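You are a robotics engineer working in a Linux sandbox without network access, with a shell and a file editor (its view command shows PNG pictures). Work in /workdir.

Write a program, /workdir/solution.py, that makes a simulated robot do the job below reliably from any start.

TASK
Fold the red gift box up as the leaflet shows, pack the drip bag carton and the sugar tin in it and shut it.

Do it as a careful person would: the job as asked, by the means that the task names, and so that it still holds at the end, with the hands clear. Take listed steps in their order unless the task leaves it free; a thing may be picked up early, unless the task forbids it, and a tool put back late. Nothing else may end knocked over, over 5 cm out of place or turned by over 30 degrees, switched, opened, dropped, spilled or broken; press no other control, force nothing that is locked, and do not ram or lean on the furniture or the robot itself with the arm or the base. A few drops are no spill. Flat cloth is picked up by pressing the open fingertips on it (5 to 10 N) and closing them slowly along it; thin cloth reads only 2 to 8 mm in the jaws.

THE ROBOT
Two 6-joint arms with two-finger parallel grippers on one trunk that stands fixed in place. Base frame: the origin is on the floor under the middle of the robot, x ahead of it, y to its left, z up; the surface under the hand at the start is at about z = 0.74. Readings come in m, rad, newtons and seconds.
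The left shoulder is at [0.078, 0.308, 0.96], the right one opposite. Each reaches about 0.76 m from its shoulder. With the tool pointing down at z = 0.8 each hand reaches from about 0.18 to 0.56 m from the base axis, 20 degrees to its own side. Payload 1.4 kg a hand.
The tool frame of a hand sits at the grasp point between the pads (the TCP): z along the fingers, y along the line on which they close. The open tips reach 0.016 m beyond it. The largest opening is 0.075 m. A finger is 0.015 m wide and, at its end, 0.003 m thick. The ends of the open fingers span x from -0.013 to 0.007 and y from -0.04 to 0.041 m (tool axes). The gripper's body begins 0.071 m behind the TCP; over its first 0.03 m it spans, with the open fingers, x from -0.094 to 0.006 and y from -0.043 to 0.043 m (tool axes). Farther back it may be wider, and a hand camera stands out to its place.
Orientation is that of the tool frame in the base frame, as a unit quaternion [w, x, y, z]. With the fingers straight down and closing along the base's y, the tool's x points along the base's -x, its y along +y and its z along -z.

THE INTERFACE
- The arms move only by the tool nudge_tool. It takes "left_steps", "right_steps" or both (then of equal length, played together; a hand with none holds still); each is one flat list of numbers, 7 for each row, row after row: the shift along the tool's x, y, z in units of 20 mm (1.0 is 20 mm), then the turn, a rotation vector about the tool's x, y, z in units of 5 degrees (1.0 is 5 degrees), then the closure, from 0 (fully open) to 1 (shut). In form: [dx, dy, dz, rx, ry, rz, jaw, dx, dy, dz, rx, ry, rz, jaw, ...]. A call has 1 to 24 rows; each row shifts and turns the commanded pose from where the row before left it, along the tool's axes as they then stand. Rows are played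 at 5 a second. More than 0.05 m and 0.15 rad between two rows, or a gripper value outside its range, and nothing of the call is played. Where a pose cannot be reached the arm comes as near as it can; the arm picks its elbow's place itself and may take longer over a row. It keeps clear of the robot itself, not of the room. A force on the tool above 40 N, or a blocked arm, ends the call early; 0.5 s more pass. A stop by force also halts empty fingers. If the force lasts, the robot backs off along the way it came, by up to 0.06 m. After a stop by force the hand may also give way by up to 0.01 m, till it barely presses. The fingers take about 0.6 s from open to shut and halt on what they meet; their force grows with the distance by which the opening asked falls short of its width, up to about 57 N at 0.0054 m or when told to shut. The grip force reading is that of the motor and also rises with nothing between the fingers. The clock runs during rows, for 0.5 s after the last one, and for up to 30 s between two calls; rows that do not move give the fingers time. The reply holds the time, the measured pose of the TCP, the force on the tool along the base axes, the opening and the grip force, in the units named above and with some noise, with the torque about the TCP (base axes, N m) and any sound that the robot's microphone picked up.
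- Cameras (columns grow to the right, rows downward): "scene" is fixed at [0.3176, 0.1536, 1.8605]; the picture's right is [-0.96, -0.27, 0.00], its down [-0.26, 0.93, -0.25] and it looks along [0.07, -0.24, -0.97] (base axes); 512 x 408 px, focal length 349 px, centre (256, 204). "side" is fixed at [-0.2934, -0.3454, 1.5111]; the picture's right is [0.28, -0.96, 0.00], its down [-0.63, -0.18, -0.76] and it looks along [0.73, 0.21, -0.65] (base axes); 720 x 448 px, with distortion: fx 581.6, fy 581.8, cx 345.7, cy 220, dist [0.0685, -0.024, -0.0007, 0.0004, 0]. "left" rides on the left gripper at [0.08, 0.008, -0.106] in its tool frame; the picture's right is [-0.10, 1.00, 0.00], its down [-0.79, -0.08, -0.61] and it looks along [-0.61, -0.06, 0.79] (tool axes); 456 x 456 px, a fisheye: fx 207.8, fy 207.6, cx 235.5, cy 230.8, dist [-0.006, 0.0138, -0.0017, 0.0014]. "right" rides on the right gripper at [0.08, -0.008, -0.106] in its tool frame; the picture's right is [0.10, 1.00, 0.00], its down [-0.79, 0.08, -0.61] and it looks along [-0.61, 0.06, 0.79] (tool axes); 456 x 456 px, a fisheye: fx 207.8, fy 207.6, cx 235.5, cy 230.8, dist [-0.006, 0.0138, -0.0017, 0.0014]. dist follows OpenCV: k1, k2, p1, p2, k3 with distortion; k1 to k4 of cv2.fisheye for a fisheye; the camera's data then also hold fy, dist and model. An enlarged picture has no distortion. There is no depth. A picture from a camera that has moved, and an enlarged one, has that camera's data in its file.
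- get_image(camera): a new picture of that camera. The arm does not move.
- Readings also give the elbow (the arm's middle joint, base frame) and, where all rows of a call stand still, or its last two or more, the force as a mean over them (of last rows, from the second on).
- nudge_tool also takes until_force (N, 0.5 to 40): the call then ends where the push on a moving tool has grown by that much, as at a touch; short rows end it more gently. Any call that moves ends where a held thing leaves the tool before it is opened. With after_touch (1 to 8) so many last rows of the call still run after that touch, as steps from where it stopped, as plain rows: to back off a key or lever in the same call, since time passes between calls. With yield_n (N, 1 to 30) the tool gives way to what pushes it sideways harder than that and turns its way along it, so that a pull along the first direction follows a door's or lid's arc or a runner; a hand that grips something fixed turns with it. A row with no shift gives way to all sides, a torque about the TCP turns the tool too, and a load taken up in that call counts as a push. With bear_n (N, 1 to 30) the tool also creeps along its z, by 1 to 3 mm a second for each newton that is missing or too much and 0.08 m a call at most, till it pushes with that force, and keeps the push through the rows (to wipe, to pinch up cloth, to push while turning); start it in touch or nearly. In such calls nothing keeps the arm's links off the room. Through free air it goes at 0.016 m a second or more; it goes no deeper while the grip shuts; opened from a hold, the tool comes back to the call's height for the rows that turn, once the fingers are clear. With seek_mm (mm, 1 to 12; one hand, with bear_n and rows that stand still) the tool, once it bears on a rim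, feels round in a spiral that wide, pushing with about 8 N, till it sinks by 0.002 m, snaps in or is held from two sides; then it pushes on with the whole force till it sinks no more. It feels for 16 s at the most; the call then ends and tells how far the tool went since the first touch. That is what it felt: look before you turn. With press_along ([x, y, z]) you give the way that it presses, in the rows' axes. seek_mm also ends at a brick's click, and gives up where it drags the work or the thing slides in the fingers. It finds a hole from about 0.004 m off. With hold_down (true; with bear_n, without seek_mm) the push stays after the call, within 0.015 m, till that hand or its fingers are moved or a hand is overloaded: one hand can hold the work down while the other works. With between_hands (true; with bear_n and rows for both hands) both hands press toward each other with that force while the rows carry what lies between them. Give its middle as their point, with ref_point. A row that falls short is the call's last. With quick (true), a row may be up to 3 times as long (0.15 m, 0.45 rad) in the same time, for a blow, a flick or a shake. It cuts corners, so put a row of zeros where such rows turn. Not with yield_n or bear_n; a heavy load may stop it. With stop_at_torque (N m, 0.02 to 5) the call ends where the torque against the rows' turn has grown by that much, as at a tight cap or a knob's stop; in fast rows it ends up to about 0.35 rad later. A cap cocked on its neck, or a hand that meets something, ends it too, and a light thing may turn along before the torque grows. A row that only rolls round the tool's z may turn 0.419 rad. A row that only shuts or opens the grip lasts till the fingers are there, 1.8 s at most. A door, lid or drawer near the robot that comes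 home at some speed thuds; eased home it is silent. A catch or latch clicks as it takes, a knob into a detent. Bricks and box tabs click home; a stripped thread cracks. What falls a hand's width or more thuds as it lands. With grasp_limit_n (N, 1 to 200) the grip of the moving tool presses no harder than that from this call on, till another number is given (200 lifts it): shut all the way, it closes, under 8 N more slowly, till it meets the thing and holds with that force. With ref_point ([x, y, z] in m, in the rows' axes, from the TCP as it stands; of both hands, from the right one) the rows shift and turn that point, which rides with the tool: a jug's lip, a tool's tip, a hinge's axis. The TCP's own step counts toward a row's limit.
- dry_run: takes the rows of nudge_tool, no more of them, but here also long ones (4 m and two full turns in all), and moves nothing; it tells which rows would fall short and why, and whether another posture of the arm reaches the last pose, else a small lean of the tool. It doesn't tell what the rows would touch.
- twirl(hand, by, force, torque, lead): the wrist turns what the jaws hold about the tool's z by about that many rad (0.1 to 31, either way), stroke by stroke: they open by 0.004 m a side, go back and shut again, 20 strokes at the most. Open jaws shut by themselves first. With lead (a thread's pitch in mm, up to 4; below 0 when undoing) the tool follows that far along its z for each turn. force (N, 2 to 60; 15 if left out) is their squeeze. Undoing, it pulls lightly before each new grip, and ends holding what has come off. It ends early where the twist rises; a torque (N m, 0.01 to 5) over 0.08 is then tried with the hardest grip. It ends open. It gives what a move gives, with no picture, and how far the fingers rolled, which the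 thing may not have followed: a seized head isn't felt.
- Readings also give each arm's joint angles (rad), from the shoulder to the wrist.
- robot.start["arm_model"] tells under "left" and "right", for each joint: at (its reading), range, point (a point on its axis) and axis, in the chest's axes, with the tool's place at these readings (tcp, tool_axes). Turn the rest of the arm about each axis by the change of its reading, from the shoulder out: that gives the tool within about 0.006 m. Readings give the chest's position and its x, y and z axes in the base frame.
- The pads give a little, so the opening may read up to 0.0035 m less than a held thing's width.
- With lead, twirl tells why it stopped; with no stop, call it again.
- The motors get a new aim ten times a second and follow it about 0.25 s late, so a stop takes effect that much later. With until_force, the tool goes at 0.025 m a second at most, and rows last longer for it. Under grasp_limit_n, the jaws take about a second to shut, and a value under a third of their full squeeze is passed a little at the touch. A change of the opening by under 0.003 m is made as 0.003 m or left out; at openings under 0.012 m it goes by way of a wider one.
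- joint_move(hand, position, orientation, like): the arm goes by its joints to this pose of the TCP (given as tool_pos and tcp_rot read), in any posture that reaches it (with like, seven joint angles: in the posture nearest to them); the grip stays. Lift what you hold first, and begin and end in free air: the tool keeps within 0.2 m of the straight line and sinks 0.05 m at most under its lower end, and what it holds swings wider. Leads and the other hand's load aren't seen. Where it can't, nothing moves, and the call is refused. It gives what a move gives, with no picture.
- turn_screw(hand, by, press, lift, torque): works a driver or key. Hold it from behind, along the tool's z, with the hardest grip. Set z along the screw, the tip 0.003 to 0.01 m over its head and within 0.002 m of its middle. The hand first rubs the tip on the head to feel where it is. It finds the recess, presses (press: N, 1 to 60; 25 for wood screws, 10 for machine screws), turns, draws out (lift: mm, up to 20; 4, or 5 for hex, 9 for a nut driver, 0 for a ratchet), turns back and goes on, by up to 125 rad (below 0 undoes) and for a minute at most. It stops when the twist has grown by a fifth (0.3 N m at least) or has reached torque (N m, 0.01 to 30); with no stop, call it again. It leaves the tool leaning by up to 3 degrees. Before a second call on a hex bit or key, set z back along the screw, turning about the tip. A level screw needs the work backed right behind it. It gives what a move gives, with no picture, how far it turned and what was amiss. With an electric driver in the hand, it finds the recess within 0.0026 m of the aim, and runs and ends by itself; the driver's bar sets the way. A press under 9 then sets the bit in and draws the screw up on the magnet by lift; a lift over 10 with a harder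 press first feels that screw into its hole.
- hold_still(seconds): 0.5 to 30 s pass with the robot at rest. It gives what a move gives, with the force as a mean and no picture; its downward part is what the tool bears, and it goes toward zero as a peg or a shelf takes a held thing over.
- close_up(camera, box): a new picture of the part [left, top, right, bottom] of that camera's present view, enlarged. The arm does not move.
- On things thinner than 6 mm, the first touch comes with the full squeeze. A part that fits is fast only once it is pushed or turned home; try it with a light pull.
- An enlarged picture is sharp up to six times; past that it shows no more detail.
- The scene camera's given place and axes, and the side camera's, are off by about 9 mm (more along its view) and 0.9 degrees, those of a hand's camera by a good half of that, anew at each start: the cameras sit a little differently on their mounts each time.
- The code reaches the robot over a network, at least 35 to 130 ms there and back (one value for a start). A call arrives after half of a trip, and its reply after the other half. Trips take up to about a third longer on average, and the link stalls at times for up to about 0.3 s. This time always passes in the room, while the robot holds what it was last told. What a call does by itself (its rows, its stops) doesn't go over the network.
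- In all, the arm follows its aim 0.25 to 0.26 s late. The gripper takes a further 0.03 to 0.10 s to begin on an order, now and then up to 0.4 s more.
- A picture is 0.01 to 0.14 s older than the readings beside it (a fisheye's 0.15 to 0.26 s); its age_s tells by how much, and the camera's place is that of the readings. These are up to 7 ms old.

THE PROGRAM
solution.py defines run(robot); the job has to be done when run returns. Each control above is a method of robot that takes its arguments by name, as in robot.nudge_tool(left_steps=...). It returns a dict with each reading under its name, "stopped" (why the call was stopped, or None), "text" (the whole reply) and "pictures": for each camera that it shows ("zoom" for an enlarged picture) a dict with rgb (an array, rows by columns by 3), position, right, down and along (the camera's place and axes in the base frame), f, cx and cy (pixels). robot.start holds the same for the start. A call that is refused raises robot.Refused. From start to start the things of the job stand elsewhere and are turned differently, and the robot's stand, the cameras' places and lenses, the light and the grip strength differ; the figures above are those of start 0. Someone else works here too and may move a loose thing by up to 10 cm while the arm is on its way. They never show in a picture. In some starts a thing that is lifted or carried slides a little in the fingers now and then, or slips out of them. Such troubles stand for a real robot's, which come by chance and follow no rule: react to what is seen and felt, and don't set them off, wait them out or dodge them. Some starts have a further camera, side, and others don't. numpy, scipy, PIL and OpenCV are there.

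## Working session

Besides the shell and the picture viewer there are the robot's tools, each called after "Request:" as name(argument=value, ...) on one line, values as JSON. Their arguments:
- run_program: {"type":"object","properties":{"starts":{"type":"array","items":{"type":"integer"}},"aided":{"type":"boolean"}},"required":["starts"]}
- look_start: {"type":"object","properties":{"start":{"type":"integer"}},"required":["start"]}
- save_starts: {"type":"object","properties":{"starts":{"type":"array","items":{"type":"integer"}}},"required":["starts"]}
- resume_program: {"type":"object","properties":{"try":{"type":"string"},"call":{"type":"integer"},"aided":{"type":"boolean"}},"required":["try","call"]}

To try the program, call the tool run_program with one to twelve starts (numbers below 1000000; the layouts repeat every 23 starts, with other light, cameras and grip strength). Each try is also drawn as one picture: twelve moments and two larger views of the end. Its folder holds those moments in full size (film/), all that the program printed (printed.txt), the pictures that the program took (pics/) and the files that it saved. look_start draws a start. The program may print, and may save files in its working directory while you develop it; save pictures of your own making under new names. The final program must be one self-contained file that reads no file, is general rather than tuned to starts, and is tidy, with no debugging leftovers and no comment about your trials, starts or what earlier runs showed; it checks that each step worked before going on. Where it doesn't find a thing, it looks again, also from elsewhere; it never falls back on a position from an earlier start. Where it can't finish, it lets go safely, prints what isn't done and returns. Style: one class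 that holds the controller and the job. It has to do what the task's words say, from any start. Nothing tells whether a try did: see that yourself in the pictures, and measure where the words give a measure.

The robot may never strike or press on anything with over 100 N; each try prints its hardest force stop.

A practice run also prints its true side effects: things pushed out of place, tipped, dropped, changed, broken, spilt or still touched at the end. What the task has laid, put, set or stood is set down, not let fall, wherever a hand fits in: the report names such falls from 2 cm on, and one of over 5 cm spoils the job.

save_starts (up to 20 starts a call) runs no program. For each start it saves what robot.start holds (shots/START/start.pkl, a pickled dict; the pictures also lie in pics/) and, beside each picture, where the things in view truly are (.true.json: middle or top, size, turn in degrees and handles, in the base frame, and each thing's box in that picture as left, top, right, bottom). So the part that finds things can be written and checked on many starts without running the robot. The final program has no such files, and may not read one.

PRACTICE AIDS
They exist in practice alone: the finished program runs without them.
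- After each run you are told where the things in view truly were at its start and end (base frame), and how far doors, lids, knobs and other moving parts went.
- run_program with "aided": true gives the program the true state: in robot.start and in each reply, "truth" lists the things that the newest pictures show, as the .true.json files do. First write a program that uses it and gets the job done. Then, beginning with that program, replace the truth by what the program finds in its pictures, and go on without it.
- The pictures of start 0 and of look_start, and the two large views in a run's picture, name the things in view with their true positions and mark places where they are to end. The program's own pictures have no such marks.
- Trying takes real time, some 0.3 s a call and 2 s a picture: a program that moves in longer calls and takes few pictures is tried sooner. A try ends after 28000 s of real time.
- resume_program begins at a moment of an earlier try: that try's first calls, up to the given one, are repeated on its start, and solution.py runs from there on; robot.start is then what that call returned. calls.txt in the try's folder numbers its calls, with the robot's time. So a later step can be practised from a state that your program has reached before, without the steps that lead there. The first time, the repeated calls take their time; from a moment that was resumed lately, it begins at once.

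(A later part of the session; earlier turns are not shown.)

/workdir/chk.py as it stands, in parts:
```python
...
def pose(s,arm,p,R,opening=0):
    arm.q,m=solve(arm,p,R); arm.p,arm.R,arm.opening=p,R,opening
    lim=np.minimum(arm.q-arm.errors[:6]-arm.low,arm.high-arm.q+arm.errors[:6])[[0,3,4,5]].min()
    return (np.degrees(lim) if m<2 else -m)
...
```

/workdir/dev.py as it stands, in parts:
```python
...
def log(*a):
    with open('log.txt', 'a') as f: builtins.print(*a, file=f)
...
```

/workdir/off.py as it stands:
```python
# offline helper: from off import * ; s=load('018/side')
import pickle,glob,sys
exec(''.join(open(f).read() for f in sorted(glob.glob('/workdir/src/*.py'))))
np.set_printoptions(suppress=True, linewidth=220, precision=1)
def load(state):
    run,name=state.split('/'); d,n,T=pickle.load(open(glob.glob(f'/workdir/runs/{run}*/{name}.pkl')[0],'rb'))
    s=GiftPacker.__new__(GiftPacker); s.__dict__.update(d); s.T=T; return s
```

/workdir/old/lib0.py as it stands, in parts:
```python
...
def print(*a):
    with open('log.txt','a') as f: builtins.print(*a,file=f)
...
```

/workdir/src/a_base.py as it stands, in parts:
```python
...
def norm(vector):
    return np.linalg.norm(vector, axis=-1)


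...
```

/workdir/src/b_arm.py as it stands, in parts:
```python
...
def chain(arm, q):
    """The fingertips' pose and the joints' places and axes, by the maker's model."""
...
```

Request:
run_program(starts=[25,28,37,31,36,44], aided=true)

```text
start 25: the program ran to its end; ended at 536 s after 243 calls; force stops 0; side effects: none; picture: runs/068_start25/film.png
truly, at the start (base frame, m): red gift box middle [0.315, 0.004, 0.743], turned -73.0 degrees; drip bag carton middle [0.353, 0.331, 0.75], turned -40.0 degrees; red gift box inside top [0.318, 0.005, 0.744], turned -73.0 degrees; sugar tin middle [0.501, -0.225, 0.75], turned -54.0 degrees; red gift box right outer wall middle [0.351, -0.113, 0.743], turned to -0.0 degrees (shut 90.0, open 0.0); red gift box left outer wall middle [0.278, 0.121, 0.743], turned to -0.0 degrees (shut 90.0, open 0.0); red gift box left wall top middle [0.268, 0.153, 0.743], turned to 0.0 degrees (shut 90.0, open 0.0); red gift box left back ear middle [0.359, 0.137, 0.743], turned to 0.0 degrees (shut 90.0, open 0.0); red gift box right wall top middle [0.361, -0.145, 0.743], turned to 0.0 degrees (shut 90.0, open 0.0); red gift box right front ear middle [0.27, -0.129, 0.743], turned to -0.0 degrees (shut 90.0, open 0.0); red gift box left inner wall middle [0.258, 0.183, 0.743], turned to 0.0 degrees (shut 90.0, open 0.0); red gift box right inner wall middle [0.371, -0.176, 0.743], turned to 0.0 degrees (shut 90.0, open 0.0); red gift box right back ear middle [0.427, -0.08, 0.743], turned to 0.0 degrees (shut 90.0, open 0.0); red gift box front wall middle [0.235, -0.021, 0.743], turned to 0.0 degrees (shut 90.0, open 0.0); red gift box left front ear middle [0.202, 0.088, 0.743], turned to -0.0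 degrees (shut 90.0, open 0.0); red gift box back wall middle [0.394, 0.029, 0.743], turned to -0.0 degrees (shut 90.0, open 0.0)
truly, at the end (base frame, m): red gift box middle [0.411, -0.038, 0.743], turned -5.0 degrees; drip bag carton middle [0.352, 0.461, 0.75], turned -17.0 degrees; red gift box inside top [0.412, -0.034, 0.745], turned -5.0 degrees; sugar tin middle [0.494, -0.353, 0.75], turned -52.0 degrees; red gift box tuck flap middle [0.431, 0.204, 0.757], turned to 0.1 degrees (shut 90.0, open 0.0); red gift box left lid wing middle [0.322, 0.136, 0.749], turned to 0.1 degrees (shut 90.0, open 0.0); red gift box left front ear middle [0.291, -0.11, 0.743], turned to 0.0 degrees (shut 90.0, open 0.0); red gift box front wall middle [0.405, -0.121, 0.743], turned to 0.1 degrees (shut 90.0, open 0.0); red gift box lid middle [0.425, 0.127, 0.749], turned to 7.3 degrees (shut 90.0, open 0.0)
truly, parts that move: red gift box right outer wall turns from 90 (shut) to 0 (open) degrees: -0 at the start, -1.8 to -0 on the way, -0.1 at the end; red gift box left outer wall turns from 90 (shut) to 0 (open) degrees: -0 at the start, -0.1 to -0 on the way, -0.1 at the end; red gift box left wall top turns from 90 (shut) to 0 (open) degrees: 0 at the start, 0 to 0 on the way, -0 at the end; red gift box left back ear turns from 90 (shut) to 0 (open) degrees: 0 at the start, 0 to 0.1 on the way, 0.1 at the end; red gift box right wall top turns from 90 (shut) to 0 (open) degrees: 0 at the start, -0.1 to 0.1 on the way, -0.1 at the end; red gift box right front ear turns from 90 (shut) to 0 (open) degrees: -0 at the start, -0 to -0 on the way, 0 at the end; red gift box left inner wall turns from 90 (shut) to 0 (open) degrees: 0 at the start, 0 to 0 on the way, 0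 at the end; red gift box right inner wall turns from 90 (shut) to 0 (open) degrees: 0 at the start, 0 to 0.1 on the way, 0 at the end
Not finished (raising the front wall failed 4 times): the walls are not up, the sides are not folded, the things are not packed, the lid is not shut

start 28: the program ran to its end; ended at 1529 s after 615 calls; force stops 0; side effects: none; picture: runs/068_start28/film.png
truly, at the start (base frame, m): red gift box middle [0.436, -0.041, 0.734], turned -61.0 degrees; drip bag carton middle [0.412, 0.249, 0.742], turned -156.0 degrees; red gift box inside top [0.44, -0.039, 0.736], turned -61.0 degrees; sugar tin middle [0.654, -0.212, 0.742], turned 38.0 degrees; red gift box front wall middle [0.364, -0.081, 0.734], turned to 0.0 degrees (shut 90.0, open 0.0); red gift box right front ear middle [0.42, -0.18, 0.734], turned to -0.0 degrees (shut 90.0, open 0.0); red gift box left front ear middle [0.31, 0.019, 0.734], turned to -0.0 degrees (shut 90.0, open 0.0); red gift box right outer wall middle [0.496, -0.148, 0.734], turned to -0.0 degrees (shut 90.0, open 0.0); red gift box right wall top middle [0.512, -0.177, 0.734], turned to 0.0 degrees (shut 90.0, open 0.0); red gift box left outer wall middle [0.377, 0.067, 0.734], turned to -0.0 degrees (shut 90.0, open 0.0); red gift box right inner wall middle [0.528, -0.205, 0.734], turned to 0.0 degrees (shut 90.0, open 0.0); red gift box left wall top middle [0.361, 0.096, 0.734], turned to 0.0 degrees (shut 90.0, open 0.0); red gift box back wall middle [0.51, 0.0, 0.734], turned to -0.0 degrees (shut 90.0, open 0.0); red gift box right back ear middle [0.563, -0.1, 0.734], turned to 0.0 degrees (shut 90.0, open 0.0); red gift box left inner wall middle [0.345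, 0.124, 0.734], turned to 0.0 degrees (shut 90.0, open 0.0); red gift box left back ear middle [0.453, 0.099, 0.734], turned to 0.0 degrees (shut 90.0, open 0.0)
truly, at the end (base frame, m): red gift box middle [0.423, -0.003, 0.734], turned -88.0 degrees; drip bag carton middle [0.419, 0.0, 0.745], turned 92.0 degrees; red gift box inside top [0.427, -0.003, 0.736], turned -88.0 degrees; sugar tin middle [0.424, -0.004, 0.763], turned 90.0 degrees; red gift box left wall top middle [0.42, 0.087, 0.793], turned to 91.0 degrees (shut 90.0, open 0.0)
truly, parts that move: red gift box front wall turns from 90 (shut) to 0 (open) degrees: 0 at the start, 0 to 159.6 on the way, 89.2 at the end; red gift box right front ear turns from 90 (shut) to 0 (open) degrees: -0 at the start, -73.9 to 156.1 on the way, 89.5 at the end; red gift box left front ear turns from 90 (shut) to 0 (open) degrees: -0 at the start, -73.9 to 157.4 on the way, 89.5 at the end; red gift box right outer wall turns from 90 (shut) to 0 (open) degrees: -0 at the start, -0.6 to 90.4 on the way, 89.5 at the end; red gift box right wall top turns from 90 (shut) to 0 (open) degrees: 0 at the start, 0 to 98.2 on the way, 93 at the end; red gift box left outer wall turns from 90 (shut) to 0 (open) degrees: -0 at the start, -0.1 to 89.7 on the way, 89.5 at the end; red gift box right inner wall turns from 90 (shut) to 0 (open) degrees: 0 at the start, 0 to 108.7 on the way, 86.3 at the end; red gift box left wall top turns from 90 (shut) to 0 (open) degrees: 0 at the start, 0 to 98.4 on the way, 91 at the end
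The box is folded, packed and shut.

start 37: the program ran to its end; ended at 148 s after 99 calls; force stops 0; side effects: none; picture: runs/068_start37/film.png
truly, at the start (base frame, m): red gift box middle [0.492, -0.134, 0.744], turned -117.0 degrees; drip bag carton middle [0.565, 0.169, 0.752], turned 153.0 degrees; red gift box inside top [0.495, -0.136, 0.746], turned -117.0 degrees; sugar tin middle [0.391, -0.475, 0.752], turned -38.0 degrees; red gift box right front ear middle [0.367, -0.198, 0.744], turned to -0.0 degrees (shut 90.0, open 0.0); red gift box right inner wall middle [0.406, -0.302, 0.744], turned to 0.0 degrees (shut 90.0, open 0.0); red gift box right wall top middle [0.42, -0.273, 0.744], turned to 0.0 degrees (shut 90.0, open 0.0); red gift box right outer wall middle [0.435, -0.244, 0.744], turned to -0.0 degrees (shut 90.0, open 0.0); red gift box front wall middle [0.417, -0.096, 0.744], turned to 0.0 degrees (shut 90.0, open 0.0); red gift box right back ear middle [0.513, -0.273, 0.744], turned to 0.0 degrees (shut 90.0, open 0.0); red gift box back wall middle [0.566, -0.173, 0.744], turned to -0.0 degrees (shut 90.0, open 0.0); red gift box right lid wing middle [0.592, -0.302, 0.744], turned to 0.0 degrees (shut 90.0, open 0.0); red gift box left front ear middle [0.47, 0.004, 0.744], turned to -0.0 degrees (shut 90.0, open 0.0); red gift box left outer wall middle [0.548, -0.025, 0.744], turned to -0.0 degrees (shut 90.0, open 0.0); red gift box lid middle [0.639, -0.21, 0.744], turned to -0.0 degrees (shut 90.0, open 0.0); red gift box left back ear middle [0.617, -0.071, 0.744], turned to 0.0 degrees (shut 90.0, open 0.0)
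truly, at the end (base frame, m): red gift box middle [0.466, -0.044, 0.745], turned -145.0 degrees; drip bag carton middle [0.526, 0.358, 0.752], turned 153.0 degrees; red gift box inside top [0.469, -0.047, 0.746], turned -145.0 degrees; sugar tin middle [0.391, -0.475, 0.752], turned -38.0 degrees; red gift box right lid wing middle [0.477, -0.24, 0.745], turned to 0.0 degrees (shut 90.0, open 0.0); red gift box right inner wall middle [0.313, -0.153, 0.744], turned to 0.4 degrees (shut 90.0, open 0.0); red gift box right back ear middle [0.421, -0.177, 0.745], turned to 0.0 degrees (shut 90.0, open 0.0); red gift box right wall top middle [0.339, -0.134, 0.744], turned to -0.3 degrees (shut 90.0, open 0.0); red gift box right outer wall middle [0.366, -0.115, 0.745], turned to -0.3 degrees (shut 90.0, open 0.0)
truly, parts that move: red gift box right front ear turns from 90 (shut) to 0 (open) degrees: -0 at the start, -0 to -0 on the way, 0 at the end; red gift box right inner wall turns from 90 (shut) to 0 (open) degrees: 0 at the start, 0 to 0.6 on the way, 0.4 at the end; red gift box right wall top turns from 90 (shut) to 0 (open) degrees: 0 at the start, -0.5 to 0 on the way, -0.3 at the end; red gift box right outer wall turns from 90 (shut) to 0 (open) degrees: -0 at the start, -7 to -0 on the way, -0.3 at the end; red gift box front wall turns from 90 (shut) to 0 (open) degrees: 0 at the start, 0 to 7.1 on the way, 3.2 at the end; red gift box right back ear turns from 90 (shut) to 0 (open) degrees: 0 at the start, 0 to 0 on the way, 0 at the end; red gift box back wall turns from 90 (shut) to 0 (open) degrees: -0 at the start, -1.2 to -0 on the way, -1.2 at the end; red gift box right lid wing turns from 90 (shut) to 0 (open) degrees: 0 at the start, 0 to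 0 on the way, 0 at the end
Not finished (out of reach, approached as far as the arm can: row 4 (row 4: the arm would meet the robot's body; short by 0.003 m and 0.017 rad)): the walls are not up, the sides are not folded, the things are not packed, the lid is not shut

start 31: the program ran to its end; ended at 1740 s after 689 calls; force stops 0; side effects: none; picture: runs/068_start31/film.png
truly, at the start (base frame, m): red gift box middle [0.482, -0.076, 0.744], turned 70.0 degrees; drip bag carton middle [0.408, 0.232, 0.752], turned -128.0 degrees; red gift box inside top [0.478, -0.075, 0.746], turned 70.0 degrees; sugar tin middle [0.644, -0.37, 0.752], turned 164.0 degrees; red gift box tuck flap middle [0.253, 0.007, 0.744], turned to -0.0 degrees (shut 90.0, open 0.0); red gift box lid middle [0.326, -0.02, 0.744], turned to -0.0 degrees (shut 90.0, open 0.0); red gift box right lid wing middle [0.361, 0.078, 0.744], turned to 0.0 degrees (shut 90.0, open 0.0); red gift box back wall middle [0.403, -0.048, 0.744], turned to -0.0 degrees (shut 90.0, open 0.0); red gift box left lid wing middle [0.291, -0.117, 0.744], turned to 0.0 degrees (shut 90.0, open 0.0); red gift box right back ear middle [0.443, 0.059, 0.744], turned to 0.0 degrees (shut 90.0, open 0.0); red gift box left back ear middle [0.366, -0.155, 0.744], turned to 0.0 degrees (shut 90.0, open 0.0); red gift box right outer wall middle [0.524, 0.039, 0.744], turned to -0.0 degrees (shut 90.0, open 0.0); red gift box right wall top middle [0.535, 0.07, 0.744], turned to 0.0 degrees (shut 90.0, open 0.0); red gift box right inner wall middle [0.546, 0.101, 0.744], turned to 0.0 degrees (shut 90.0, open 0.0); red gift box left outer wall middle [0.44, -0.192, 0.744], turned to -0.0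 degrees (shut 90.0, open 0.0); red gift box left inner wall middle [0.418, -0.253, 0.744], turned to 0.0 degrees (shut 90.0, open 0.0)
truly, at the end (base frame, m): red gift box middle [0.407, -0.001, 0.744], turned -86.0 degrees; drip bag carton middle [0.403, -0.003, 0.755], turned 94.0 degrees; red gift box inside top [0.41, -0.001, 0.746], turned -86.0 degrees; sugar tin middle [0.408, -0.003, 0.773], turned -86.0 degrees; red gift box right wall top middle [0.415, -0.13, 0.794], turned to 54.7 degrees (shut 90.0, open 0.0); red gift box left wall top middle [0.398, 0.128, 0.794], turned to 55.9 degrees (shut 90.0, open 0.0); red gift box right inner wall middle [0.413, -0.101, 0.802], turned to 64.2 degrees (shut 90.0, open 0.0); red gift box right lid wing middle [0.438, -0.082, 0.855], turned to 88.7 degrees (shut 90.0, open 0.0); red gift box left lid wing middle [0.428, 0.083, 0.855], turned to 89.5 degrees (shut 90.0, open 0.0); red gift box left inner wall middle [0.4, 0.098, 0.801], turned to 63.9 degrees (shut 90.0, open 0.0); red gift box right outer wall middle [0.413, -0.113, 0.768], turned to 51.3 degrees (shut 90.0, open 0.0); red gift box right front ear middle [0.382, -0.092, 0.773], turned to 90.8 degrees (shut 90.0, open 0.0); red gift box left outer wall middle [0.4, 0.11, 0.768], turned to 51.6 degrees (shut 90.0, open 0.0)
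truly, parts that move: red gift box tuck flap turns from 90 (shut) to 0 (open) degrees: -0 at the start, -4.2 to 118.2 on the way, 60.8 at the end; red gift box lid turns from 90 (shut) to 0 (open) degrees: -0 at the start, -67.1 to 27.4 on the way, 2 at the end; red gift box right lid wing turns from 90 (shut) to 0 (open) degrees: 0 at the start, -0.8 to 156.8 on the way, 88.7 at the end; red gift box back wall turns from 90 (shut) to 0 (open) degrees: -0 at the start, -0.2 to 160.4 on the way, 92.2 at the end; red gift box left lid wing turns from 90 (shut) to 0 (open) degrees: 0 at the start, 0 to 159.1 on the way, 89.5 at the end; red gift box right back ear turns from 90 (shut) to 0 (open) degrees: 0 at the start, -76.4 to 153.3 on the way, 89.6 at the end; red gift box left back ear turns from 90 (shut) to 0 (open) degrees: 0 at the start, -76.4 to 152.3 on the way, 88.9 at the end; red gift box right outer wall turns from 90 (shut) to 0 (open) degrees: -0 at the start, -0.2 to 90 on the way, 51.3 at the end
Not finished (shutting the lid failed 1 times): the lid is not shut

start 36: the program ran to its end; ended at 1807 s after 691 calls; force stops 0; side effects: none; picture: runs/068_start36/film.png
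truly, at the start (base frame, m): red gift box middle [0.446, -0.037, 0.733], turned -130.0 degrees; drip bag carton middle [0.416, 0.281, 0.74], turned 88.0 degrees; red gift box inside top [0.449, -0.04, 0.734], turned -130.0 degrees; sugar tin middle [0.42, -0.396, 0.74], turned 155.0 degrees; red gift box front wall middle [0.382, 0.017, 0.733], turned to 0.0 degrees (shut 90.0, open 0.0); red gift box left front ear middle [0.457, 0.103, 0.733], turned to -0.0 degrees (shut 90.0, open 0.0); red gift box right inner wall middle [0.324, -0.18, 0.733], turned to 0.0 degrees (shut 90.0, open 0.0); red gift box right wall top middle [0.345, -0.156, 0.733], turned to 0.0 degrees (shut 90.0, open 0.0); red gift box right outer wall middle [0.366, -0.131, 0.733], turned to -0.0 degrees (shut 90.0, open 0.0); red gift box right front ear middle [0.31, -0.071, 0.733], turned to -0.0 degrees (shut 90.0, open 0.0); red gift box right back ear middle [0.435, -0.177, 0.733], turned to 0.0 degrees (shut 90.0, open 0.0); red gift box left outer wall middle [0.525, 0.057, 0.733], turned to -0.0 degrees (shut 90.0, open 0.0); red gift box left wall top middle [0.546, 0.082, 0.733], turned to 0.0 degrees (shut 90.0, open 0.0); red gift box left inner wall middle [0.567, 0.107, 0.733], turned to 0.0 degrees (shut 90.0, open 0.0); red gift box right lid wing middle [0.505, -0.223, 0.733], turned to 0.0 degrees (shut 90.0, open 0.0); red gift box back wall middle [0.509, -0.091, 0.733], turned to -0.0 degrees (shut 90.0, open 0.0)
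truly, at the end (base frame, m): red gift box middle [0.459, -0.015, 0.733], turned -83.0 degrees; drip bag carton middle [0.455, -0.014, 0.743], turned 97.0 degrees; red gift box inside top [0.463, -0.014, 0.734], turned -83.0 degrees; sugar tin middle [0.454, -0.013, 0.761], turned -83.0 degrees; red gift box right wall top middle [0.476, -0.152, 0.774], turned to 56.9 degrees (shut 90.0, open 0.0); red gift box right inner wall middle [0.473, -0.125, 0.787], turned to 63.8 degrees (shut 90.0, open 0.0)
truly, parts that move: red gift box front wall turns from 90 (shut) to 0 (open) degrees: 0 at the start, 0 to 158.9 on the way, 89 at the end; red gift box left front ear turns from 90 (shut) to 0 (open) degrees: -0 at the start, -71.6 to 157.7 on the way, 89.5 at the end; red gift box right inner wall turns from 90 (shut) to 0 (open) degrees: 0 at the start, -1.2 to 110.4 on the way, 63.8 at the end; red gift box right wall top turns from 90 (shut) to 0 (open) degrees: 0 at the start, 0 to 98.1 on the way, 56.9 at the end; red gift box right outer wall turns from 90 (shut) to 0 (open) degrees: -0 at the start, -0.4 to 90 on the way, 39.3 at the end; red gift box right front ear turns from 90 (shut) to 0 (open) degrees: -0 at the start, -71.6 to 154.1 on the way, 90 at the end; red gift box right back ear turns from 90 (shut) to 0 (open) degrees: 0 at the start, -72 to 151.2 on the way, 88.4 at the end; red gift box left outer wall turns from 90 (shut) to 0 (open) degrees: -0 at the start, -0.6 to 90.2 on the way, 89.5 at the end
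The box is folded, packed and shut.

start 44: the program ran to its end; ended at 1617 s after 656 calls; force stops 0; side effects: none; picture: runs/068_start44/film.png
truly, at the start (base frame, m): red gift box middle [0.458, -0.028, 0.751], turned -107.0 degrees; drip bag carton middle [0.478, 0.31, 0.758], turned 95.0 degrees; red gift box inside top [0.462, -0.029, 0.752], turned -107.0 degrees; sugar tin middle [0.367, -0.343, 0.758], turned -140.0 degrees; red gift box right front ear middle [0.346, -0.112, 0.751], turned to -0.0 degrees (shut 90.0, open 0.0); red gift box right wall top middle [0.412, -0.176, 0.751], turned to 0.0 degrees (shut 90.0, open 0.0); red gift box right inner wall middle [0.403, -0.207, 0.751], turned to 0.0 degrees (shut 90.0, open 0.0); red gift box right outer wall middle [0.422, -0.145, 0.751], turned to -0.0 degrees (shut 90.0, open 0.0); red gift box front wall middle [0.379, -0.003, 0.751], turned to 0.0 degrees (shut 90.0, open 0.0); red gift box right back ear middle [0.503, -0.16, 0.751], turned to 0.0 degrees (shut 90.0, open 0.0); red gift box back wall middle [0.538, -0.052, 0.751], turned to -0.0 degrees (shut 90.0, open 0.0); red gift box left front ear middle [0.413, 0.105, 0.751], turned to -0.0 degrees (shut 90.0, open 0.0); red gift box right lid wing middle [0.586, -0.175, 0.751], turned to 0.0 degrees (shut 90.0, open 0.0); red gift box left outer wall middle [0.495, 0.09, 0.751], turned to -0.0 degrees (shut 90.0, open 0.0); red gift box lid middle [0.616, -0.076, 0.751], turned to -0.0 degrees (shut 90.0, open 0.0); red gift box left wall top middle [0.504, 0.121, 0.751], turned to 0.0 degrees (shut 90.0, open 0.0)
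truly, at the end (base frame, m): red gift box middle [0.424, -0.01, 0.751], turned -91.0 degrees; drip bag carton middle [0.422, -0.01, 0.761], turned 89.0 degrees; red gift box inside top [0.428, -0.01, 0.752], turned -91.0 degrees; sugar tin middle [0.425, -0.008, 0.779], turned -90.0 degrees; red gift box right wall top middle [0.422, -0.139, 0.8], turned to 54.8 degrees (shut 90.0, open 0.0); red gift box left wall top middle [0.426, 0.128, 0.792], turned to 58.6 degrees (shut 90.0, open 0.0); red gift box right inner wall middle [0.422, -0.109, 0.808], turned to 64.2 degrees (shut 90.0, open 0.0); red gift box right lid wing middle [0.449, -0.092, 0.861], turned to 90.5 degrees (shut 90.0, open 0.0); red gift box left inner wall middle [0.426, 0.1, 0.805], turned to 62.3 degrees (shut 90.0, open 0.0); red gift box right outer wall middle [0.422, -0.122, 0.774], turned to 51.4 degrees (shut 90.0, open 0.0); red gift box right front ear middle [0.391, -0.099, 0.78], turned to 90.5 degrees (shut 90.0, open 0.0); red gift box left lid wing middle [0.451, 0.071, 0.861], turned to 91.1 degrees (shut 90.0, open 0.0); red gift box left outer wall middle [0.426, 0.106, 0.77], turned to 39.9 degrees (shut 90.0, open 0.0)
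truly, parts that move: red gift box right front ear turns from 90 (shut) to 0 (open) degrees: -0 at the start, -71.9 to 154.7 on the way, 90.5 at the end; red gift box right wall top turns from 90 (shut) to 0 (open) degrees: 0 at the start, 0 to 98.2 on the way, 54.8 at the end; red gift box right inner wall turns from 90 (shut) to 0 (open) degrees: 0 at the start, -0.6 to 109.2 on the way, 64.2 at the end; red gift box right outer wall turns from 90 (shut) to 0 (open) degrees: -0 at the start, -0.2 to 89.9 on the way, 51.4 at the end; red gift box front wall turns from 90 (shut) to 0 (open) degrees: 0 at the start, 0 to 159 on the way, 87.1 at the end; red gift box right back ear turns from 90 (shut) to 0 (open) degrees: 0 at the start, -75.5 to 150.6 on the way, 88.1 at the end; red gift box back wall turns from 90 (shut) to 0 (open) degrees: -0 at the start, -0.2 to 160.1 on the way, 92.2 at the end; red gift box left front ear turns from 90 (shut) to 0 (open) degrees: -0 at the start, -71.9 to 156 on the way, 88.9 at the end
putting the drip bag carton aside: the drip bag carton is not in the fingers
Not finished (shutting the lid failed 1 times): the lid is not shut
```

```bash
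cd /workdir; for n in 28 31 36 44; do tail -1 runs/068_start$n/log.txt; done; cat > S <<'E'
#!/bin/bash
# ./S run start [from] [to] : compact log
sed -n "/${3:-.}/,/${4:-NEVER}/p" /workdir/runs/$1_start$2/log.txt | sed 's/stopped in //; s/; the commanded pose.*//; s/^\[[0-9]*\] *dwell/~/; s/  */ /g; s/ $//' | cut -c1-150 | tr '\n' '|' | sed 's/|>>/\n>>/g'; echo
E
chmod +x S; ./S 068 31; ./S 068 25 | tail -6 | cut -c1-300; for n in 36 44; do ./S 068 $n slant_side; done
```

```text
[615] END t=1528 real 1551 dbox [0 0 0 0 0] 
[689] END t=1740 real 1757 dbox [0 0 0 0 0] LT=56 lid=2 tuck=61
[691] END t=1806 real 1837 dbox [0 0 0 0 0] RT=57
[656] END t=1617 real 1621 dbox [0 0 0 0 0] lid=2 tuck=63
gauge [-2.7 -1.3 4. -0.2]|[43] cal [9] real 45 dbox [0 0 0 0 0]|[49]
>> put_aside| spot FAILED drip bag carton None|gauge [-2. -0.9 3.2 -0.6]|[150] cal [9, 11] real 200|[150]
>> slant_lid|~ lid=3|[171]
>> slant_lid 1|~ lid=27 tuck=7|[192] lid=10 tuck=1
>> raise_front|[200] pinch 2.3 dbox [ 0 8 22 0 12] back=3 front=9|~ dbox [3 6 1 0 0] back=0 front=123 lid=12|[208] dbox [0 0 0 0 0] front=70
>> push_front_over|~ front=159 LFE=-71 RFE=-71|[225] front=95 LFE=-40 RFE=-40
>> draw_back_up|[231] pinch 2.3 dbox [ 0 -1 0 0 0] front=80 RFE=-38 tuck=14|~ dbox [0 0 0 0 0] back=86 lid=18 tuck=-4|[241] back=44 lid=12 tuck=-0
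>> push_back_over|~ dbox [ 0 -1 0 -1 0] back=160 LBE=-76 lid=-67 RBE=-76 RFE=-36|[261] dbox [0 0 0 0 0] back=91 LBE=-43 lid=-37 RBE=-43
>> turn_box|[264] pinch 2.3 dbox [ 2 -3 1 -1 0] back=90 front=90|[273] dbox [0 0 0 0 0] back=86 front=89
>> fold_ears|~ back=81 LBE=152|~ front=84 LBE=89 LFE=158|[296] LFE=92
>> fold_ears|~ dbox [-1 0 0 0 0] back=76 RBE=153|~ front=86 RBE=90 RFE=155|[319] dbox [0 0 0 0 0] RFE=91
>> set_walls| IK MISS 332 (4, 'right', [505.0, -154.0, 867.0], [-0.03, 1.31, 0.61, 1.54, 0.5, -0.11])|[338] back=92
>> set_walls 1|[355] back=86
>> slant_side|~ RI=17 RT=20|[373] RI=5 RT=7
>> fold_side|~ dbox [0 0 0 1 0] RI=33 RO=88 RT=98|[401] dbox [0 0 0 0 0] RFE=90 RI=107 RO=90 RT=70
>> slant_side|~ LI=-2 LT=2|[420]
>> slant_side 1|~ LI=16 LT=29|[439] LI=5 LT=13
>> fold_side|~ front=87 LFE=91 LI=26 LO=89 LT=98 RI=106|[467] LFE=90 LI=109 LO=90 LT=70 RBE=87 RFE=88 RI=61 RO=51 RT=56
>> turn_box|[470] pinch 2.3 front=89|[484]
>> put_in|[513]
>> put_in|[536]
>> fold_wing| IK MISS 541 (45, 'right', [539.0, -42.0, 900.0], [0.25, 1.39, 0.07, 1.54, 0.63, -0.66])| IK MISS 542 (249, 'right', [427.0, -43.0, 927.0], [0.4, 1.3, 0.07, 1.54, 0.78, -0.57])| IK MISS 543 (249, 'right', [427.0, -43.0, 927.0], [0.4, 1.3, 0.07, 1.54, 0.78, -0.57])|[543] pinch 2.8 dbox [ 8 -17 12 -11 7] back=91 LBE=90 LI=108 lid=-28 tuck=2| IK MISS 544 (249, 'right', [427.0, -43.0, 927.0], [0.4, 1.3, 0.07, 1.54, 0.78, -0.57])|~ dbox [ 3 -22 15 -14 9] LI=79 LO=86 LT=63 lid=-38 tuck=13| IK MISS 555 (255, 'right', [440.0, -157.0, 990.0], [0.02, 1.32, 0.07, 1.54, 0.19, -0.54])| IK MISS 560 (255, 'right', [440.0, -157.0, 990.0], [0.02, 1.32, 0.07, 1.54, 0.19, -0.54])|[564] dbox [0 0 0 0 0] LBE=89 LI=63 LO=52 LT=54 lid=-36 RO=50 tuck=2
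>> fold_wing 1|[571] pinch 2.1 dbox [1 0 0 0 0] LI=64 LT=56 lid=15 tuck=5|~ dbox [ 4 10 0 -3 0] back=90 LFE=92 LI=66 LO=54 LT=53 LW=159 lid=17|[591] dbox [0 0 0 0 0] LI=65 LO=52 LW=93 lid=4 tuck=1
>> turn_box|[594] pinch 2.3 dbox [ 2 -5 0 0 0]|[603] dbox [0 0 0 0 0] lid=3
>> fold_wing|[610] pinch 2.1 dbox [-1 0 0 0 0] lid=16 RI=63 RT=58 tuck=4|~ dbox [-2 4 0 1 0] LT=55 LW=90 RBE=90 RFE=91 RI=64 RO=53 RT=55 RW=157 tuck=6|[631] dbox [0 0 0 0 0] back=88 lid=4 RI=63 RO=51 RW=92 tuck=2
>> fold_tuck|[638] pinch 2.1 lid=15 RBE=91 RI=68 RT=53 tuck=6|~ dbox [ 0 2 0 -2 0] lid=-20 RBE=93 tuck=99|[653] dbox [0 0 0 0 0] lid=-3 RBE=90 RI=65 tuck=57
>> shut_lid|~ dbox [ 0 -1 0 0 0] back=92 lid=5 RT=55 RW=89 tuck=66|[689] END t=1740 real 1757 dbox [0 0 0 0 0] LT=56 lid=2 tuck=61|
>> put_aside| spot suga None [ -5. -10. -17.]|gauge [-3. -6.3 3. -0.5]|[156] cal [9, 11] real 199|[156]
>> slant_lid|~ lid=24 tuck=7|[177] lid=7 tuck=0
>> raise_front|[185] pinch 0.0 back=-1 lid=4|~ lid=7|[193]
>> raise_front 1|[201] pinch 0.0 lid=4|~ lid=7|[209]
>> raise_front 2|[217] pinch 0.0 lid=4|~ lid=7|[225]
>> raise_front 3|[233] pinch 0.0 dbox [0 1 0 0 0] lid=4|~ lid=7|[243] END t=536 real 378 dbox [0 0 0 0 0]|
>> slant_side|~ RI=-1 RT=3|[370]
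>> slant_side 1|~ RI=16 RT=23|[388] RI=4 RT=10
>> fold_side|~ front=86 RBE=89 RI=29 RO=89 RT=98|[416] RI=109 RT=70
>> slant_side|~ dbox [0 1 0 0 0] LI=-2 LT=4|[436] dbox [0 0 0 0 0]
>> slant_side 1|~ LI=12 LT=20|[453] LI=0 LT=6 RI=108
>> slant_side 2|~ dbox [4 0 0 0 0] LI=6 LT=13|[468] dbox [0 0 0 0 0] LI=1 LT=7
>> fold_side|~ front=88 LBE=91 LI=23 LO=90 LT=99| HEARD 487 heard: click, click|[501] LBE=90 LFE=90 LI=90 LT=90 RI=107
>> put_in|[529]
>> put_in|[552]
>> fold_wing|[559] pinch 2.3 back=91 lid=14 RT=70 RW=-1 tuck=4|~ dbox [ 0 2 0 -1 0] LW=162 RI=105|[579] dbox [0 0 0 0 0] LW=95 lid=3 RI=102 RT=72 tuck=2
>> fold_wing|[586] pinch 2.3 lid=16 RI=98 RT=74 tuck=4|~ dbox [-3 7 0 2 0] back=88 lid=19 RBE=88 RFE=89 RI=63 RO=39 RT=56 RW=93 tuck=6|[606] dbox [0 0 0 0 0] lid=4 RI=61 RO=35 RT=54 RW=74 tuck=1
>> fold_wing 1|[613] pinch 1.9 dbox [0 0 0 1 0] back=90 lid=14 RI=68 RO=33 RT=59 tuck=4|~ dbox [-1 3 0 2 0] RI=64 RO=40 RW=172 tuck=6|[633] dbox [0 0 0 0 0] lid=4 RW=101 tuck=2
>> fold_tuck|[640] pinch 2.3 front=89 lid=16 RFE=90 RI=66 tuck=5|~ dbox [ 0 3 0 -1 0] back=90 lid=-20 RBE=90 tuck=99|[655] dbox [0 0 0 0 0] lid=-2 RBE=88 RI=65 tuck=57
>> shut_lid| IK MISS 661 (11, 'left', [526.0, 53.0, 888.0], [0.23, 1.24, 0.47, 1.31, 0.74, 0.05])|~ dbox [1 2 0 1 0] back=91 lid=91 tuck=88| IK MISS 685 (283, 'left', [399.0, 249.0, 929.0], [-0.21, 1.63, 0.07, 1.51, 0.17, 0.18])|[691] END t=1806 real 1837 dbox [0 0 0 0 0] RT=57|
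>> slant_side|~ RT=4|[393]
>> slant_side 1|~ RI=19 RT=27|[411] RI=8 RT=12
>> fold_side| STOPPED 419 row 18 (right hand): the held thing left the tool|~ dbox [-2 2 0 0 0] back=87 RBE=89 RFE=89 RI=39 RO=87 RT=88|[442] dbox [0 0 0 0 0] front=87 RI=109 RO=90 RT=70
>> slant_side|~ LI=17 LT=24|[461] LI=5 LT=10
>> fold_side|~ LFE=89 LI=30 LO=88 LT=98 RI=108|[494] front=86 LI=106 LO=90 LT=70
>> put_in|[521]
>> put_in|[543]
>> fold_wing| IK MISS 548 (14, 'right', [549.0, -100.0, 949.0], [0.13, 1.04, 0.6, 1.3, 0.65, -0.56])|[550] pinch 2.2 back=91 LI=104 LT=71 lid=8 tuck=6|~ dbox [ 3 0 0 -2 0] back=89 LFE=88 LI=61 LO=52 LT=56 LW=156 lid=9 RI=106 RT=70 tuck=9|[571] dbox [0 0 0 0 0] back=86 LO=41 LW=91 lid=-1 RBE=88 RFE=88 RI=63 RO=51 RT=54 tuck=3
>> fold_wing|[578] pinch 2.2 LI=63 lid=16 RFE=89 RI=64 RT=56 tuck=5|~ dbox [1 3 0 1 0] LT=58 lid=18 RFE=90 RI=63 RW=160|[598] dbox [0 0 0 0 0] back=84 LI=61 lid=4 RW=94 tuck=3
>> fold_tuck|[605] pinch 2.2 back=86 LI=62 lid=14 RBE=91 RI=64 tuck=6|~ dbox [ 1 4 0 -3 0] LI=61 lid=-20 RBE=92 tuck=97|[619] dbox [0 0 0 0 0] lid=-3 RBE=88 tuck=56
>> shut_lid| IK MISS 622 (6, 'right', [483.0, -35.0, 1034.0], [0.56, 0.8, 0.48, 1.49, 1.38, -1.0])| IK MISS 625 (35, 'left', [513.0, 50.0, 904.0], [0.24, 1.2, 0.46, 1.37, 0.73, -0.11])| IK MISS 626 (7, 'left', [488.0, -8.0, 802.0], [0.36, 1.59, 0.06, 1.4, 0.74, 0.03])| IK MISS 627 (7, 'left', [488.0, -6.0, 803.0], [0.35, 1.58, 0.06, 1.41, 0.74, 0.02])| IK MISS 628 (8, 'left', [486.0, -6.0, 802.0], [0.36, 1.59, 0.06, 1.41, 0.73, 0.02])| IK MISS 629 (8, 'left', [486.0, -6.0, 802.0], [0.36, 1.59, 0.06, 1.41, 0.73, 0.02])| IK MISS 643 (8, 'left', [486.0, -6.0, 802.0], [0.36, 1.59, 0.06, 1.41, 0.73, 0.02])|~ dbox [ 0 -2 0 0 0] back=92 front=87 LFE=89 LI=63 LO=40 lid=4 RT=55 RW=90 tuck=66| IK MISS 648 (31, 'left',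 [507.0, 20.0, 826.0], [0.3, 1.41, 0.32, 1.34, 0.73, -0.03])|[656] END t=1617 real 1621 dbox [0 0 0 0 0] lid=2 tuck=63|
```

```bash
cd /workdir && for n in 28 36 44; do ./S 068 $n | grep -E "set_walls|slant_lid|put_aside|push_.*over" | cut -c1-200 | sed 's/dbox \[[^]]*\]//g' | tr '\n' ' '; echo; done; ./S 068 28 | grep -E "_side" | cut -c1-200; python - <<'E'
from off import *
s=load('018/side'); a=s.left
print([(round(q,2),int(norm((lambda P:P[3]-P[1])(chain(a,np.array([0,1,q,1,1.57,0]))[2])))) for q in np.arange(0,.7,.08)],a.low,a.high)
E
```

```text
>> put_aside| spot FAILED drip bag carton None| spot drip None [ 6. -0. 1.]|[77] >> put_aside| spot suga None [ 5. 19. -37.]|gauge [-2.2 4.6 3.7 1. ]|[159] cal [9, 11] real 200|[159] >> slant_lid|~ lid=24 tuck=7|[180] lid=7 tuck=0 >> push_front_over|~ front=160 LFE=-74 RFE=-74|[213] front=95 LFE=-42 RFE=-42 >> push_back_over| IK MISS 233 (4, 'left', [459.0, 245.0, 828.0], [-0.22, 1.21, 0.96, 1.53, 0.58, -0.62])|~  back=160 LBE=-74 lid=-66 RBE=-74 RFE=-34| IK MISS 243 (9, 'left', [461.0, >> set_walls| IK MISS 310 (9, 'right', [511.0, -146.0, 823.0], [-0.01, 1.47, 0.43, 1.47, 0.49, -0.04])| IK MISS 319 (13, 'right', [512.0, -151.0, 858.0], [-0.02, 1.36, 0.52, 1.47, 0.49, -0.02])|[325]  >> set_walls 1|[342] back=86 
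>> put_aside|[76] >> put_aside|gauge [-10.9 0. 5. 0.2]|[184] cal [9, 11] real 272|[184] >> slant_lid|~ lid=24 tuck=7|[205] lid=7 tuck=0 >> push_front_over|~ front=159 LFE=-72 RFE=-72|[238] front=95 LFE=-40 RFE=-40 >> push_back_over|~  back=159 LBE=-72 LFE=-36 lid=-65 RBE=-72 RFE=-36 tuck=-0|[274]  back=89 LBE=-38 lid=-34 RBE=-38 >> set_walls|[351] back=90 
>> put_aside| STOPPED 60 row 21 (left hand): the held thing left the tool|[77] >> put_aside| spot FAILED sugar tin None|gauge [-0.3 2.7 2.6 0.4]|[172] cal [9, 11] real 221|[172] >> slant_lid|~ lid=24 tuck=7|[193] lid=7 tuck=0 >> push_front_over|~ front=159 LFE=-72 RFE=-72|[226] front=95 LFE=-40 RFE=-40 >> push_back_over| IK MISS 246 (6, 'right', [455.0, -244.0, 844.0], [-0.23, 1.14, 1.02, 1.49, 0.57, -0.58])|~  back=160 LBE=-76 LFE=-36 lid=-66 RBE=-76| IK MISS 257 (11, 'right', [45 >> set_walls|[347] back=91 front=92 RW=-0 >> set_walls 1|[374] back=86 front=88 
>> slant_side|~ RI=17 RT=21|[361] RI=4 RT=7
>> fold_side|~ RFE=90 RI=31 RO=88 RT=98| HEARD 380 heard: click, click|[389] back=88 RI=86 RO=90 RT=93
>> slant_side|~ LI=2 LT=8|[408]
>> fold_side|~ LFE=89 LI=30 LO=88 LT=98| HEARD 422 heard: click, click|[436] back=89 front=89 LI=88 LO=90 LT=91
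[(np.float64(0.0), 512), (np.float64(0.08), 514), (np.float64(0.16), 515), (np.float64(0.24), 516), (np.float64(0.32), 515), (np.float64(0.4), 514), (np.float64(0.48), 512), (np.float64(0.56), 509), (np.float64(0.64), 505)] [-2.6 -1.5  0.  -1.5  0.  -2.1] [3.  2.1 3.1 1.5 3.1 2.1]
```

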